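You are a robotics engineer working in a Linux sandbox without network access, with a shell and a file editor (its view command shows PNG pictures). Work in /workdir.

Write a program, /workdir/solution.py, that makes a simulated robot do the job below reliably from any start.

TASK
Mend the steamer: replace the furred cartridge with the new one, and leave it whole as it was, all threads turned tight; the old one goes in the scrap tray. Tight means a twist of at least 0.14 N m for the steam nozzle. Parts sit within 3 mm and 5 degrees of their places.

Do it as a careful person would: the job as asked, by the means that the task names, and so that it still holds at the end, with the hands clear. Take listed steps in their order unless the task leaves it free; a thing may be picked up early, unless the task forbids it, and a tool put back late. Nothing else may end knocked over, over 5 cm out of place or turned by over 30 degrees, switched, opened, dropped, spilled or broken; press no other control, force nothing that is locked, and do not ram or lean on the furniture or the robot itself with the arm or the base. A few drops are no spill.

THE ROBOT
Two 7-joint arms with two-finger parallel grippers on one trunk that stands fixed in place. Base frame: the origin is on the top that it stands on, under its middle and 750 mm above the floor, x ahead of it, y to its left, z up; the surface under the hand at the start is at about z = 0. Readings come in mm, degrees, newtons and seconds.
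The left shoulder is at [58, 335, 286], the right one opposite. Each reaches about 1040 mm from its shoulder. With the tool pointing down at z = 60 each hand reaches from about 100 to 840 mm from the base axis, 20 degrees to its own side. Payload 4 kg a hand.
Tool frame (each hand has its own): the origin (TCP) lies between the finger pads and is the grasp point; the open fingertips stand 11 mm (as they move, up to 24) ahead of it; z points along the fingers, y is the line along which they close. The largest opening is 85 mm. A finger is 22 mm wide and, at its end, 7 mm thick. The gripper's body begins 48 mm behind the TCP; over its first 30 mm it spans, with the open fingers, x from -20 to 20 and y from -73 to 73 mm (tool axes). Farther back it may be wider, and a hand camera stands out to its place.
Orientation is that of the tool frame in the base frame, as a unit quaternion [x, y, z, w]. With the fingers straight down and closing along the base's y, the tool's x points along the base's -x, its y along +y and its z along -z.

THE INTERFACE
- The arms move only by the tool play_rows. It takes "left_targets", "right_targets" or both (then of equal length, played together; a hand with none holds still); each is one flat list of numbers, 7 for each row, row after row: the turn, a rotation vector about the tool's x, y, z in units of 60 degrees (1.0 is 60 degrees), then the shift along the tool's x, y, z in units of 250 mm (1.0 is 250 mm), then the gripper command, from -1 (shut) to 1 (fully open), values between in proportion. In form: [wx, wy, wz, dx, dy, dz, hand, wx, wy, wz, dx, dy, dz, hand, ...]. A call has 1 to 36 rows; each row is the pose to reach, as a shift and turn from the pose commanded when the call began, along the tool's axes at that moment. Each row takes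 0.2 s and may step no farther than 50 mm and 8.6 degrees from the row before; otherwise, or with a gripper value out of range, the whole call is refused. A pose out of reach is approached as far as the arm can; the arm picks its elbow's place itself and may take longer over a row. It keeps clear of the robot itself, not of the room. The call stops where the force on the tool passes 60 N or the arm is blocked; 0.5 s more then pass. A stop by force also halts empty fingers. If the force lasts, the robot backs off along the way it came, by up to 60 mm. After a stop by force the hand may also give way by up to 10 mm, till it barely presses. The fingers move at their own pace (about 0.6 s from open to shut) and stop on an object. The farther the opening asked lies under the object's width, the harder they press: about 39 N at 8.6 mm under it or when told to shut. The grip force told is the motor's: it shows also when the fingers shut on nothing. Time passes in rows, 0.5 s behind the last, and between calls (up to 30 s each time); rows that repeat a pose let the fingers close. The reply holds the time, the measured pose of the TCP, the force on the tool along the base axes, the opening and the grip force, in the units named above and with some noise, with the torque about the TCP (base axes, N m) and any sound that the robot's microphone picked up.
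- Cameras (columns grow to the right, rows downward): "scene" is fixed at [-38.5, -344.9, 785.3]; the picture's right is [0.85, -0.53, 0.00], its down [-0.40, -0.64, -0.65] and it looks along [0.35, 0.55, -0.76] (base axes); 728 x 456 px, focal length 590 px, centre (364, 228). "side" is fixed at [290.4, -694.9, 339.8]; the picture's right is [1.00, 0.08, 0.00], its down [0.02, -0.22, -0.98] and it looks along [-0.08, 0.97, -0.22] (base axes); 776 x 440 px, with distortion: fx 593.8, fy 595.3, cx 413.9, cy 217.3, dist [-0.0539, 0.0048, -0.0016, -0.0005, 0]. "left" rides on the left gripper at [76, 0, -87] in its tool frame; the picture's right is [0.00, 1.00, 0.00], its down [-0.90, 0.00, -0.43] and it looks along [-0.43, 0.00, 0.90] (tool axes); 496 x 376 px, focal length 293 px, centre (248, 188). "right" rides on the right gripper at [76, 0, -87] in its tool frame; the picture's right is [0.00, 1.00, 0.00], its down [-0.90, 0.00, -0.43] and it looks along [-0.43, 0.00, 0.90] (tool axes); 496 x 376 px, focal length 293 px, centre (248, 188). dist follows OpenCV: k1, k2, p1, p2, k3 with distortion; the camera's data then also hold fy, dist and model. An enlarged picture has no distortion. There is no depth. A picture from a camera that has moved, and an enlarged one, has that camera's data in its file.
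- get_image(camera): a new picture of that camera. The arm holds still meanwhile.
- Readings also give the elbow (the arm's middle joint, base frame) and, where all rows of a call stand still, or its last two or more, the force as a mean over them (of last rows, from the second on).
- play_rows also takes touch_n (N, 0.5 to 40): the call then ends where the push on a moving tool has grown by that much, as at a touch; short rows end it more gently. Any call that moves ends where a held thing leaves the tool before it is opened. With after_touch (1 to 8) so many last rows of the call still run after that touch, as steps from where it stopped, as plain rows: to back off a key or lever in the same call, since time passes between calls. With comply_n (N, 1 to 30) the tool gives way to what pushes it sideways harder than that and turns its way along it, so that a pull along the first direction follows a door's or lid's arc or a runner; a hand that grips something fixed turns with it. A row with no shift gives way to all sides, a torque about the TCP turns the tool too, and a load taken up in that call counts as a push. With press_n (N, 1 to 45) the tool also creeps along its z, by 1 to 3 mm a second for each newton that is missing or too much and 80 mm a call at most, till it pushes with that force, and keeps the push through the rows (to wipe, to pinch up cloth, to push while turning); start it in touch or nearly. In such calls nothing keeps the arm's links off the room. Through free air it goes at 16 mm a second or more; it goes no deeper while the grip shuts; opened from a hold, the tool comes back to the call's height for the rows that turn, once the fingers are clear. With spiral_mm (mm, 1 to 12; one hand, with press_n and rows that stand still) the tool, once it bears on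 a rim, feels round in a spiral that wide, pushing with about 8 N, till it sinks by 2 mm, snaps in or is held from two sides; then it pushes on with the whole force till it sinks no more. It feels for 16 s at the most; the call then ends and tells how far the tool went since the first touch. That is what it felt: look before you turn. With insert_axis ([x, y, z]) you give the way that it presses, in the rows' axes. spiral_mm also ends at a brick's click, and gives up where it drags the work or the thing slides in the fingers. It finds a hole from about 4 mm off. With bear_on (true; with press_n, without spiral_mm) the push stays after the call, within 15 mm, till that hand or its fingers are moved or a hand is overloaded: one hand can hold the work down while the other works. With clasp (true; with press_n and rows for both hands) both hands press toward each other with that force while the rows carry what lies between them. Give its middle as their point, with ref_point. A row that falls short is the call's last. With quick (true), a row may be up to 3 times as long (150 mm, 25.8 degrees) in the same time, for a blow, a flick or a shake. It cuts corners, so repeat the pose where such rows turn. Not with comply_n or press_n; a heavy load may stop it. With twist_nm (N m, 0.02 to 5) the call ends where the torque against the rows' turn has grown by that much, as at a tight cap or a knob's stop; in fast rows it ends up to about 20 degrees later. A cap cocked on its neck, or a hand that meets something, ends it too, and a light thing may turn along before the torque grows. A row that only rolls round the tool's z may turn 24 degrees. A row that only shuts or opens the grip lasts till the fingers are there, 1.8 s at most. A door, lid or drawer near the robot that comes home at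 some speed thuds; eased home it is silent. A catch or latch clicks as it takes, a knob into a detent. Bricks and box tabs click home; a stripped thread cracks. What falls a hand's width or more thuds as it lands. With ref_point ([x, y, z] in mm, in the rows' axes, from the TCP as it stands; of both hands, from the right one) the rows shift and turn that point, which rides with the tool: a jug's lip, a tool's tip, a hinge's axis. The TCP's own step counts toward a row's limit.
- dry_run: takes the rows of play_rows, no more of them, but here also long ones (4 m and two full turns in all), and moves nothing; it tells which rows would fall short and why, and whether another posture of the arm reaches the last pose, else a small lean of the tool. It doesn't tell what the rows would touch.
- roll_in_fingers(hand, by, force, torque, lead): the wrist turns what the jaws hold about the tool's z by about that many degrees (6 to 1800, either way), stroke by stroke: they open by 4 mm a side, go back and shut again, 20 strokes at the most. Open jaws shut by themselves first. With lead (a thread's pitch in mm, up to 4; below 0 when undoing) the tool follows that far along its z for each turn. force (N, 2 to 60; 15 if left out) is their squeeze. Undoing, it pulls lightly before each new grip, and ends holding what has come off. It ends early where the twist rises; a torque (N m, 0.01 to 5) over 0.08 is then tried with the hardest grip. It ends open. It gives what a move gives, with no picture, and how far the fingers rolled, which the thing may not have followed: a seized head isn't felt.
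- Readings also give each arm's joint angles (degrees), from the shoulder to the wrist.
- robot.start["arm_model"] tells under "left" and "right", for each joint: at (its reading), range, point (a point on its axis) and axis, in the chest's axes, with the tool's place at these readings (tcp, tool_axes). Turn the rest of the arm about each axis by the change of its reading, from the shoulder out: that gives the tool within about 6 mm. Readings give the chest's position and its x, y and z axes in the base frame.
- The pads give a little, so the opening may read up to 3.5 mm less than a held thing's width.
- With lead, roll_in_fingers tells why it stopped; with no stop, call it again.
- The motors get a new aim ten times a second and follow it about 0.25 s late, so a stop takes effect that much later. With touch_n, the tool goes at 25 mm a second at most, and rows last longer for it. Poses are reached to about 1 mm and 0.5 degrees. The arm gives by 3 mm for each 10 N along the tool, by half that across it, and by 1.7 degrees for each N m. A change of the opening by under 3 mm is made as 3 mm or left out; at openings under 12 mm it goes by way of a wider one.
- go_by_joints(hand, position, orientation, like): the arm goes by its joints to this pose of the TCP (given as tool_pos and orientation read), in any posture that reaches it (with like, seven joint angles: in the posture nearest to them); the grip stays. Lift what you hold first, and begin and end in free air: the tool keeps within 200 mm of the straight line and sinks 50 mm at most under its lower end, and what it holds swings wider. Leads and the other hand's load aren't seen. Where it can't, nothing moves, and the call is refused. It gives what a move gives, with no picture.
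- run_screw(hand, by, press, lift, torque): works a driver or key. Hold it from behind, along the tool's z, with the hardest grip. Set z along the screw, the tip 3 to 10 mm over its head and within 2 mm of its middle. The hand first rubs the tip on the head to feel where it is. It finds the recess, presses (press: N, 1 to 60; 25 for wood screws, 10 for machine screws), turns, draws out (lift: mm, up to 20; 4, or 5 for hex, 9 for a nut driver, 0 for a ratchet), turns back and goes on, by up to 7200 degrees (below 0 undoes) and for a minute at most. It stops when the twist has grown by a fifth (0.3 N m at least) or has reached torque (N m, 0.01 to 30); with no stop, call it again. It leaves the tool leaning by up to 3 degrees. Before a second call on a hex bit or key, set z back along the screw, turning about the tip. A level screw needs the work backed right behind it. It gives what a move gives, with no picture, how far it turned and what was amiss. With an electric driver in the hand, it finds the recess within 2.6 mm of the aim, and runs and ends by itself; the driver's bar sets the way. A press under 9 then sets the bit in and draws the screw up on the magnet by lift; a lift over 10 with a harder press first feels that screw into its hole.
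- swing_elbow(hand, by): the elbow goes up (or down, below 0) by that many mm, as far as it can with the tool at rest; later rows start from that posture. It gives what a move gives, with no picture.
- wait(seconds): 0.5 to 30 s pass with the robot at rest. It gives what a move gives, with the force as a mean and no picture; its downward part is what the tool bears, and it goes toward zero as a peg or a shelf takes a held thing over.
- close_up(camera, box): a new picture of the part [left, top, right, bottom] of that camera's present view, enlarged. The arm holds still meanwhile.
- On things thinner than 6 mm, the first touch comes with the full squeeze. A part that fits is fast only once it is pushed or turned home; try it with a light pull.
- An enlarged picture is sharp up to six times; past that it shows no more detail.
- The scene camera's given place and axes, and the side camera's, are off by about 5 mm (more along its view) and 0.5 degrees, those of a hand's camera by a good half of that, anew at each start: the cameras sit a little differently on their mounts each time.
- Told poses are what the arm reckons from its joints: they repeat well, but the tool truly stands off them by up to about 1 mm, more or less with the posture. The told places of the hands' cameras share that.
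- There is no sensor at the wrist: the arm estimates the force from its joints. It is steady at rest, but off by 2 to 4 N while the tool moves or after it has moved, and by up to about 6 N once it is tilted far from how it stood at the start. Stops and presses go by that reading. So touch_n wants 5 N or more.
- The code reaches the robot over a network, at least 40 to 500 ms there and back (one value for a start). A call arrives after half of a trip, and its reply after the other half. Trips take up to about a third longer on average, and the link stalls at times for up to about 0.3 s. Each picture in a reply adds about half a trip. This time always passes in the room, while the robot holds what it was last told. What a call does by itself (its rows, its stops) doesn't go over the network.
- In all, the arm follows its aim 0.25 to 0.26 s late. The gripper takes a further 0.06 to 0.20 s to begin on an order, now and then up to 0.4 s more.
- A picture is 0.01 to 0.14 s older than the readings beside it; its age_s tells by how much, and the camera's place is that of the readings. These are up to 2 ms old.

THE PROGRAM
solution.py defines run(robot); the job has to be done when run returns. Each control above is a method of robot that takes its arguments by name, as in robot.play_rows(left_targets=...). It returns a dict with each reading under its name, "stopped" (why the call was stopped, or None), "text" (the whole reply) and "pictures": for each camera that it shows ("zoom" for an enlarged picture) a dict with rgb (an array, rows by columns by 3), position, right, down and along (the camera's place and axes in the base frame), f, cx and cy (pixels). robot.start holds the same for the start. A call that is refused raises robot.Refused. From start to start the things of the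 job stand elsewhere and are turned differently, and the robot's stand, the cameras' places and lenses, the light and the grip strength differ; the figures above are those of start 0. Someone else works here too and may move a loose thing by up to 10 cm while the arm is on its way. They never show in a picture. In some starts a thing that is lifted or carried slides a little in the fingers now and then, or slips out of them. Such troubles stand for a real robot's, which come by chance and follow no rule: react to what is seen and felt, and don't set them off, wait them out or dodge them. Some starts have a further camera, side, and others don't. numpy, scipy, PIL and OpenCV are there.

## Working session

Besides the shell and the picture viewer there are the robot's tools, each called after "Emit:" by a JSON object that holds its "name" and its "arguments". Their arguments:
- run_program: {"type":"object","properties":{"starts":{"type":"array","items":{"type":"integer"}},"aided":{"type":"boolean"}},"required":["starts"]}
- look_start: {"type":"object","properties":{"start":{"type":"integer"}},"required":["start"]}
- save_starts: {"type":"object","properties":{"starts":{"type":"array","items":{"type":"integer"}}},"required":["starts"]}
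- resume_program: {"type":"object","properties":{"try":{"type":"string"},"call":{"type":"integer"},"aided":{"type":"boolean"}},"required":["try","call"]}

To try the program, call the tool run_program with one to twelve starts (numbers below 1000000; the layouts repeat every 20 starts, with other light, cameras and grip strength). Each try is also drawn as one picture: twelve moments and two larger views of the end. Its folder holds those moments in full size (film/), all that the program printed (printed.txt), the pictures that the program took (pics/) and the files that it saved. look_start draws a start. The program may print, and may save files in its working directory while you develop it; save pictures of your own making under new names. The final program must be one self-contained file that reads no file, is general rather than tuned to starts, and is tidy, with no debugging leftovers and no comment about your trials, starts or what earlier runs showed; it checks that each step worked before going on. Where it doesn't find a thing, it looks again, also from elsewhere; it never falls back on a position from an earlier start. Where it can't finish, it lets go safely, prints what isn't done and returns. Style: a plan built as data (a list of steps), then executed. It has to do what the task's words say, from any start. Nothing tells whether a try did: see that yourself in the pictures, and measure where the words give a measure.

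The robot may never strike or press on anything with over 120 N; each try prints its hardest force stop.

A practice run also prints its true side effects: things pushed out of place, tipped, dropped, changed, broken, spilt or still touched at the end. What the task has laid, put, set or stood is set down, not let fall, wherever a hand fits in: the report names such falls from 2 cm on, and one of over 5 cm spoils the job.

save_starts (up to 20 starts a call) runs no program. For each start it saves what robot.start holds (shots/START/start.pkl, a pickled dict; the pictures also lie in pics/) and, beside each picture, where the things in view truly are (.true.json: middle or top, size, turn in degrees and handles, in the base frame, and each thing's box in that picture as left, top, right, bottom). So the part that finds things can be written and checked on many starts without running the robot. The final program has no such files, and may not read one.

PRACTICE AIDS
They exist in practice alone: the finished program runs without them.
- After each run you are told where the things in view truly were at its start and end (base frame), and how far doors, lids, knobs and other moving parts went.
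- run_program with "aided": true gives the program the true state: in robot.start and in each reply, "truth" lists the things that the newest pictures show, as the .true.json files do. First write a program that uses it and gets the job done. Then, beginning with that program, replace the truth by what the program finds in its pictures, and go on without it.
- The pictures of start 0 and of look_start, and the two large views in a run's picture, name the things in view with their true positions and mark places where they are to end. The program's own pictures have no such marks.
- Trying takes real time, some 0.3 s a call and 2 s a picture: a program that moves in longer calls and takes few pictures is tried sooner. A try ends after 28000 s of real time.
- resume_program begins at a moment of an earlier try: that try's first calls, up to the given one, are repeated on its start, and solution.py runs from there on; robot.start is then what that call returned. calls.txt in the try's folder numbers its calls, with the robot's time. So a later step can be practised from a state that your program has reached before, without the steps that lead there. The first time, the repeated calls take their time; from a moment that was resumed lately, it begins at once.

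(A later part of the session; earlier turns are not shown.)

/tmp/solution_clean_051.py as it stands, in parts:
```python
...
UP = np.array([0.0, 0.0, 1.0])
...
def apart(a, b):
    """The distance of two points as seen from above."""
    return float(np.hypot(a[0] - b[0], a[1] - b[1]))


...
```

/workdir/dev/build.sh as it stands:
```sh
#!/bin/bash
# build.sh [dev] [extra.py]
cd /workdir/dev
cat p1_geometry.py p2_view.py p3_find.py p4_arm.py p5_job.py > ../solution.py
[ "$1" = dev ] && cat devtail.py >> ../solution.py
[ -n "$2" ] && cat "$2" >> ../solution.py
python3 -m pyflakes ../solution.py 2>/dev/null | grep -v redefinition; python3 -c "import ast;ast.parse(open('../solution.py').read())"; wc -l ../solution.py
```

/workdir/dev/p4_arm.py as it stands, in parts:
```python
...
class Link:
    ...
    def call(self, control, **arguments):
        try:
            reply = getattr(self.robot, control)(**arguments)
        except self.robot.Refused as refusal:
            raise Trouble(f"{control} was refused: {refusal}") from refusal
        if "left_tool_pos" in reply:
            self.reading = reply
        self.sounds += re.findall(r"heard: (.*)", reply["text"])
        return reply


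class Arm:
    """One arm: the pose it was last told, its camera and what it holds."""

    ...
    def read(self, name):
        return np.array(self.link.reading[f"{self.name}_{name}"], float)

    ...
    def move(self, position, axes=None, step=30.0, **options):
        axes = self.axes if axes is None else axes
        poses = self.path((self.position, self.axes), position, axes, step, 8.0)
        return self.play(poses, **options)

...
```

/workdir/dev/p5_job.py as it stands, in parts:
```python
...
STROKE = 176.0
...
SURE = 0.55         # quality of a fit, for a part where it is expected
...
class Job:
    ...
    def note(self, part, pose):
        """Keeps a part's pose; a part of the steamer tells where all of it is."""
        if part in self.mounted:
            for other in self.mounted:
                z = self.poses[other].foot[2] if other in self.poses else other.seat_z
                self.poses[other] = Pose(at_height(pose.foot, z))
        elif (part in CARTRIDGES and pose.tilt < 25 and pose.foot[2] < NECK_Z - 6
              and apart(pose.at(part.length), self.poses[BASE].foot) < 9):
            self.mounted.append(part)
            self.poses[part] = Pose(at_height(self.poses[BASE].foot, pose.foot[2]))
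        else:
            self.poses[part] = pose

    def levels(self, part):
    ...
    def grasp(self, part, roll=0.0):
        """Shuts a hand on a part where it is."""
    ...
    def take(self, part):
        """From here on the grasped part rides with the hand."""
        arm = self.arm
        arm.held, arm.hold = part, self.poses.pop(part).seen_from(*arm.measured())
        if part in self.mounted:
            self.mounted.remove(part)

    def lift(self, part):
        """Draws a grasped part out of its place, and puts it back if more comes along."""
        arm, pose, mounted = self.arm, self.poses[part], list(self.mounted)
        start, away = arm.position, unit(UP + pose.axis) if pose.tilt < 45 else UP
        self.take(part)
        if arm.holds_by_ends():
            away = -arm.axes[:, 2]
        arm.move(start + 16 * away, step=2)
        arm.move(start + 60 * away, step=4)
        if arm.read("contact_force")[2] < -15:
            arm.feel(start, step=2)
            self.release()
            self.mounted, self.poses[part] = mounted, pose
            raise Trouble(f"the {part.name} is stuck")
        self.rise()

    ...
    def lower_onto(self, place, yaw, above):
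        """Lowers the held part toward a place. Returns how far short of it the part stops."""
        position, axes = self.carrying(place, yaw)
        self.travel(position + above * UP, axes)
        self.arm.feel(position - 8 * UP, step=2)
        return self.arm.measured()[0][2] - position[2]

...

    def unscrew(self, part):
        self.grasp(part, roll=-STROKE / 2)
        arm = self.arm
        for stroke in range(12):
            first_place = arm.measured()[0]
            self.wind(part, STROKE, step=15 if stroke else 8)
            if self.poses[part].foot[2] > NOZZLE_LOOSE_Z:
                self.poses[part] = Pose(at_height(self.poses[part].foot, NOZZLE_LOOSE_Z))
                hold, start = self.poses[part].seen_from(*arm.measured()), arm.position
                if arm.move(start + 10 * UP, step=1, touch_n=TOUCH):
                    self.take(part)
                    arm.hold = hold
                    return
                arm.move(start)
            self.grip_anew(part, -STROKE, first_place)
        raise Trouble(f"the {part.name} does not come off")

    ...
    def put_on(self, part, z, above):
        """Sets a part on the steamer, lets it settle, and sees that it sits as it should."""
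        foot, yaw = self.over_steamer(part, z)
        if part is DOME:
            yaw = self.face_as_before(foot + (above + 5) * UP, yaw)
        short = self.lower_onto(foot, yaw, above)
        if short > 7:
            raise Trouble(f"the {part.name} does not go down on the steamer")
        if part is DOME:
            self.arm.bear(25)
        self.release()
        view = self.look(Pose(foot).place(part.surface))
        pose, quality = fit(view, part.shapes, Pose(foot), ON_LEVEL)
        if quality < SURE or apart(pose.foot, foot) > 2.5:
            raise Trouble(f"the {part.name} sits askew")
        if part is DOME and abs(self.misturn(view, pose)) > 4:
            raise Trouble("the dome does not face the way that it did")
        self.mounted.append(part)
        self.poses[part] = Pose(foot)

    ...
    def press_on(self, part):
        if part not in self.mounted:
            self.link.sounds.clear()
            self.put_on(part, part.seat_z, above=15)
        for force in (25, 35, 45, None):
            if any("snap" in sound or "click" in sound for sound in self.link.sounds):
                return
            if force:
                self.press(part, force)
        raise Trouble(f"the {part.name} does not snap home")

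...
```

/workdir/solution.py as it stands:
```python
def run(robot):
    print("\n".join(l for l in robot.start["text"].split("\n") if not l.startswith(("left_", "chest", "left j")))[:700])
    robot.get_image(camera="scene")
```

```bash
cd /workdir && python3 - <<'E'
p='dev/p5_job.py'; s=open(p).read()
def sub(a,b):
    global s
    assert s.count(a)==1,(a,s.count(a)); s=s.replace(a,b)
sub("""                    self.take(part)
                    arm.hold = hold
                    return
""","""                    self.take(part)
                    arm.hold = hold
                    arm.move(start + 46 * UP, step=2)   # gently, till clear of the cartridge
                    return
""")
sub("""        short = self.lower_onto(foot, yaw, above)
        if short > 7:
""","""        self.link.sounds.clear()
        if self.lower_onto(foot, yaw, above) > 7:
""")
sub("""        if quality < SURE or apart(pose.foot, foot) > 2.5:
""","""        if quality < SURE or apart(pose.foot, foot) > (8 if self.link.heard_snap() else 2.5):
""")
sub("""            self.link.sounds.clear()
            self.put_on(part, part.seat_z, above=15)
        for force in (25, 35, 45, None):
            if any("snap" in sound or "click" in sound for sound in self.link.sounds):
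""","""            self.put_on(part, part.seat_z, above=15)
        for force in (25, 35, 45, None):
            if self.link.heard_snap():
""")
open(p,'w').write(s)
p='dev/p4_arm.py'; s=open(p).read()
sub("""        self.sounds += re.findall(r"heard: (.*)", reply["text"])
        return reply
""","""        self.sounds += re.findall(r"heard: (.*)", reply["text"])
        return reply

    def heard_snap(self):
        return any("snap" in sound or "click" in sound for sound in self.sounds)
""")
open(p,'w').write(s)
E
bash dev/build.sh && diff /tmp/solution_clean_051.py solution.py; grep -h "heard" runs/*/log.txt 2>/dev/null | sed -E 's/^#[0-9]+ ([a-z_>]+) .*(heard: [^'"'"']*).*/\1 \2/' | sort | uniq -c | sort -rn | head -40
```

```text
1739 ../solution.py
643a644,646
>     def heard_snap(self):
>         return any("snap" in sound or "click" in sound for sound in self.sounds)
> 
1487a1491
>                     arm.move(start + 46 * UP, step=2)   # gently, till clear of the cartridge
1598,1599c1602,1603
<         short = self.lower_onto(foot, yaw, above)
<         if short > 7:
---
>         self.link.sounds.clear()
>         if self.lower_onto(foot, yaw, above) > 7:
1606c1610
<         if quality < SURE or apart(pose.foot, foot) > 2.5:
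---
>         if quality < SURE or apart(pose.foot, foot) > (8 if self.link.heard_snap() else 2.5):
1664d1667
<             self.link.sounds.clear()
1667c1670
<             if any("snap" in sound or "click" in sound for sound in self.link.sounds):
---
>             if self.link.heard_snap():
    103 set_aside>pick_up>lift heard: pop
     99 press_on>put_on>bear heard: snap
     17 set_aside>pick_up heard: pop
     16 set_aside>pick_up>grasp>shut_on>grip heard: pop
     16 pick_up>lift heard: pop
      8 press_on>put_on>lower_onto>feel heard: snap
      3 scrap>travel>grip heard: thud
      3 recover>grip heard: thud
      3 pick_up>grasp>shut_on>grip heard: pop
      2 set_aside>stand>travel>grip heard: thud
      2 press_on>put_on heard: snap
      2 insert>over_steamer>pick_up>lift>rise heard: thud
      2 insert>over_steamer>measure_steamer>visit>travel>grip heard: thud
      1 screw_on>put_on>over_steamer>measure_steamer>visit>travel>grip heard: thud
      1 screw_on>put_on>lower_onto>travel>grip heard: thud
      1 scrap>stand>travel>grip heard: thud
      1 pick_up>lift>rise heard: thud
      1 pick_up>hand_over>travel heard: thud
      1 pick_up>hand_over>let_go>grip heard: thud
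      1 insert>over_steamer>set_aside>stand>lower_onto>travel heard: thud
      1 insert>over_steamer>measure_steamer>visit>travel heard: thud
      1 act>set_aside>pick_up>move heard: pop
      1 #508  r t=997.6 p=[291.2 112.5 172. ] e=[ 0.78 -0.28  0.22] y=-117 l=[ 0.06 -0.1 ] F=[ 1.1 -1.5  1.6] Tz=0.07 w=57.6 q7=-11  ['heard: thud']
      1 #455  r t=817.6 p=[345.5  13.3 174.4] e=[-0.19  0.29 -0.73] y=-130 l=[-0.26  0.01] F=[-1.6 -0.2  1.6] Tz=0.08 w=57.7 q7=-10  ['heard: thud']
      1 #450  l t=823.9 p=[ 282.8 -168.8  269. ] e=[-0.27 -0.16  0.16] y=117 l=[0.12 0.2 ] F=[0.4 1.9 0.3] Tz=0.1 w=30.0 q7=-14  ['heard: thud']
      1 #44  t=337.7 right p=[276.1, -84.7, 163.8] rv=[ 0.   -0.34 -0.23] F=[-1.9, 1.3, 0.7] T=[-0.09, -0.33, -0.03] w=56.0 g=0.1 q=[-4.7, 51.7, -93.0, 119.0, 54.7, 74.8, 69.4] stop=None ["right joints allow a turn about the tool's z of: [300.0, -130.0]", 'heard: snap']
      1 #423  l t=918.0 p=[343.2 135.  172.6] e=[-0.15  0.48 -0.07] y=138 l=[-0.11  0.04] F=[ 1.  -0.6 -0.1] Tz=0.07 w=60.5 q7=-12  ['heard: thud']
      1 #422  r t=707.3 p=[293.2 150.1 194.6] e=[0.01 0.13 0.19] y=-115 l=[ 0.16 -0.04] F=[1.4 1.7 0.4] Tz=0.11 w=36.7 q7=-17  ['heard: thud']
      1 #399  r t=789.4 p=[211.7 148.2 194.2] e=[-0.27 -0.17  0.3 ] y=-105 l=[0.02 0.16] F=[ 1.4 -0.8  0. ] Tz=-0.05 w=36.8 q7=7  ['heard: thud']
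      1 #368  r t=572.4 p=[355.7 245.9 195. ] e=[-0.11  0.37 -0.07] y=-118 l=[ 0.06 -0.1 ] F=[-0.5  0.   0.4] Tz=-0.02 w=39.6 q7=-13  ['heard: thud']
      1 #348  l t=539.6 p=[355.4 204.9 194.2] e=[ 0.19 -0.36 -0.09] y=148 l=[ 0. -0.] F=[1.1 0.5 1.9] Tz=0.03 w=36.9 q7=9  ['heard: thud']
      1 #334  r t=600.2 p=[260.   70.6 195. ] e=[0.15 0.02 0.44] y=-114 l=[0.19 0.13] F=[-1.1  1.8 -0.4] Tz=0.08 w=36.6 q7=-14  ['heard: thud']
      1 #334  l t=598.3 p=[358.1 219.6 193.6] e=[-0.49  0.45 -0.41] y=150 l=[-0.22  0.06] F=[ 0.1  0.3 -0.2] Tz=-0.28 w=40.0 q7=2  ['heard: thud']
      1 #332  l t=516.0 p=[274.3  57.2 192.7] e=[-1.37  0.6  -0.97] y=133 l=[0.24 0.27] F=[1.2 1.9 1.1] Tz=0.0 w=36.3 q7=-8  ['heard: thud']
      1 #331  r t=633.1 p=[322.7 131.8 193.2] e=[ 0.05  0.08 -0.98] y=-121 l=[-0.36 -0.07] F=[-0.7 -0.6  0.7] Tz=-0.04 w=39.6 q7=-13  ['heard: thud']
      1 #330  l t=701.5 p=[173.2 110.7 193.7] e=[-0.29 -0.07 -0.74] y=122 l=[-0.06 -0.1 ] F=[-0.4  2.8  0.9] Tz=-0.02 w=36.8 q7=-6  ['heard: thud']
      1 #318  l t=552.6 p=[340.5 223.7 193.9] e=[-0.36  0.52 -0.74] y=150 l=[-0.08  0.14] F=[ 0.5 -1.7 -0.2] Tz=-0.1 w=36.7 q7=4  ['heard: thud']
      1 #316  r t=678.1 p=[351.9 166.9 195.5] e=[-0.2  -0.56  0.62] y=-122 l=[0.04 0.16] F=[-0.9  0.4 -0.3] Tz=-0.08 w=40.5 q7=-14  ['heard: thud']
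      1 #315  l t=617.3 p=[ 332.5 -129.4  267.7] e=[ 0.4   0.11 -0.55] y=123 l=[0.21 0.15] F=[ 1.1 -0.5  2.4] Tz=-0.26 w=30.4 q7=3  ['heard: thud']
      1 #315  l t=571.5 p=[279.8 135.2 193.7] e=[ 0.34 -0.28 -0.25] y=144 l=[0.36 0.  ] F=[ 0.1  0.4 -0.2] Tz=-0.08 w=39.7 q7=-13  ['heard: thud']
```

```bash
cd /workdir && python3 - <<'E'
p='dev/p5_job.py'; s=open(p).read()
def sub(a,b):
    global s
    assert s.count(a)==1,(a,s.count(a)); s=s.replace(a,b)
sub("""    def unscrew(self, part):
        self.grasp(part, roll=-STROKE / 2)
        arm = self.arm
        for stroke in range(12):
""","""    def unscrew(self, part):
        """Takes the nozzle off its thread, and draws it gently clear of neck and cartridge."""
        if part in self.mounted:
            self.grasp(part, roll=-STROKE / 2)
            self.run_up(part)
            self.arm.move(self.arm.position + 36 * UP, step=2)

    def run_up(self, part):
        \"\"\"Undoes the gripped nozzle, stroke by stroke, till it follows a light pull.\"\"\"
        arm = self.arm
        for stroke in range(12):
""".replace('\\"','"')) if False else None
a='''    def unscrew(self, part):
        self.grasp(part, roll=-STROKE / 2)
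        arm = self.arm
        for stroke in range(12):
'''
b='''    def unscrew(self, part):
        """Takes the nozzle off its thread, and draws it gently clear of neck and cartridge."""
        if part in self.mounted:
            self.grasp(part, roll=-STROKE / 2)
            self.run_up(part)
            self.arm.move(self.arm.position + 36 * UP, step=2)

    def run_up(self, part):
        """Undoes the gripped nozzle, stroke by stroke, till it follows a light pull."""
        arm = self.arm
        for stroke in range(12):
'''
sub(a,b)
sub("""                    arm.move(start + 46 * UP, step=2)   # gently, till clear of the cartridge
""","")
open(p,'w').write(s)
E
```

```text
  File "<stdin>", line 9
    ""","""    def unscrew(self, part):
        ^^^^^^^^^^^^^^^^^^^^^^^^^^^^^^^
SyntaxError: invalid syntax. Perhaps you forgot a comma?
```

```bash
cd /workdir && python3 - <<'E'
p='dev/p5_job.py'; s=open(p).read()
def sub(a,b):
    global s
    assert s.count(a)==1,(a,s.count(a)); s=s.replace(a,b)
a='''    def unscrew(self, part):
        self.grasp(part, roll=-STROKE / 2)
        arm = self.arm
        for stroke in range(12):
'''
b='''    def unscrew(self, part):
        """Takes the nozzle off its thread, and draws it gently clear of neck and cartridge."""
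        if part in self.mounted:
            self.grasp(part, roll=-STROKE / 2)
            self.run_up(part)
            self.arm.move(self.arm.position + 36 * UP, step=2)

    def run_up(self, part):
        """Undoes the gripped nozzle, stroke by stroke, till it follows a light pull."""
        arm = self.arm
        for stroke in range(12):
'''
sub(a,b)
sub('''                    arm.move(start + 46 * UP, step=2)   # gently, till clear of the cartridge
''','')
open(p,'w').write(s)
E
bash dev/build.sh && diff /tmp/solution_clean_051.py solution.py
```

```text
1745 ../solution.py
643a644,646
>     def heard_snap(self):
>         return any("snap" in sound or "click" in sound for sound in self.sounds)
> 
1477c1480,1487
<         self.grasp(part, roll=-STROKE / 2)
---
>         """Takes the nozzle off its thread, and draws it gently clear of neck and cartridge."""
>         if part in self.mounted:
>             self.grasp(part, roll=-STROKE / 2)
>             self.run_up(part)
>             self.arm.move(self.arm.position + 36 * UP, step=2)
> 
>     def run_up(self, part):
>         """Undoes the gripped nozzle, stroke by stroke, till it follows a light pull."""
1598,1599c1608,1609
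<         short = self.lower_onto(foot, yaw, above)
<         if short > 7:
---
>         self.link.sounds.clear()
>         if self.lower_onto(foot, yaw, above) > 7:
1606c1616
<         if quality < SURE or apart(pose.foot, foot) > 2.5:
---
>         if quality < SURE or apart(pose.foot, foot) > (8 if self.link.heard_snap() else 2.5):
1664d1673
<             self.link.sounds.clear()
1667c1676
<             if any("snap" in sound or "click" in sound for sound in self.link.sounds):
---
>             if self.link.heard_snap():
```

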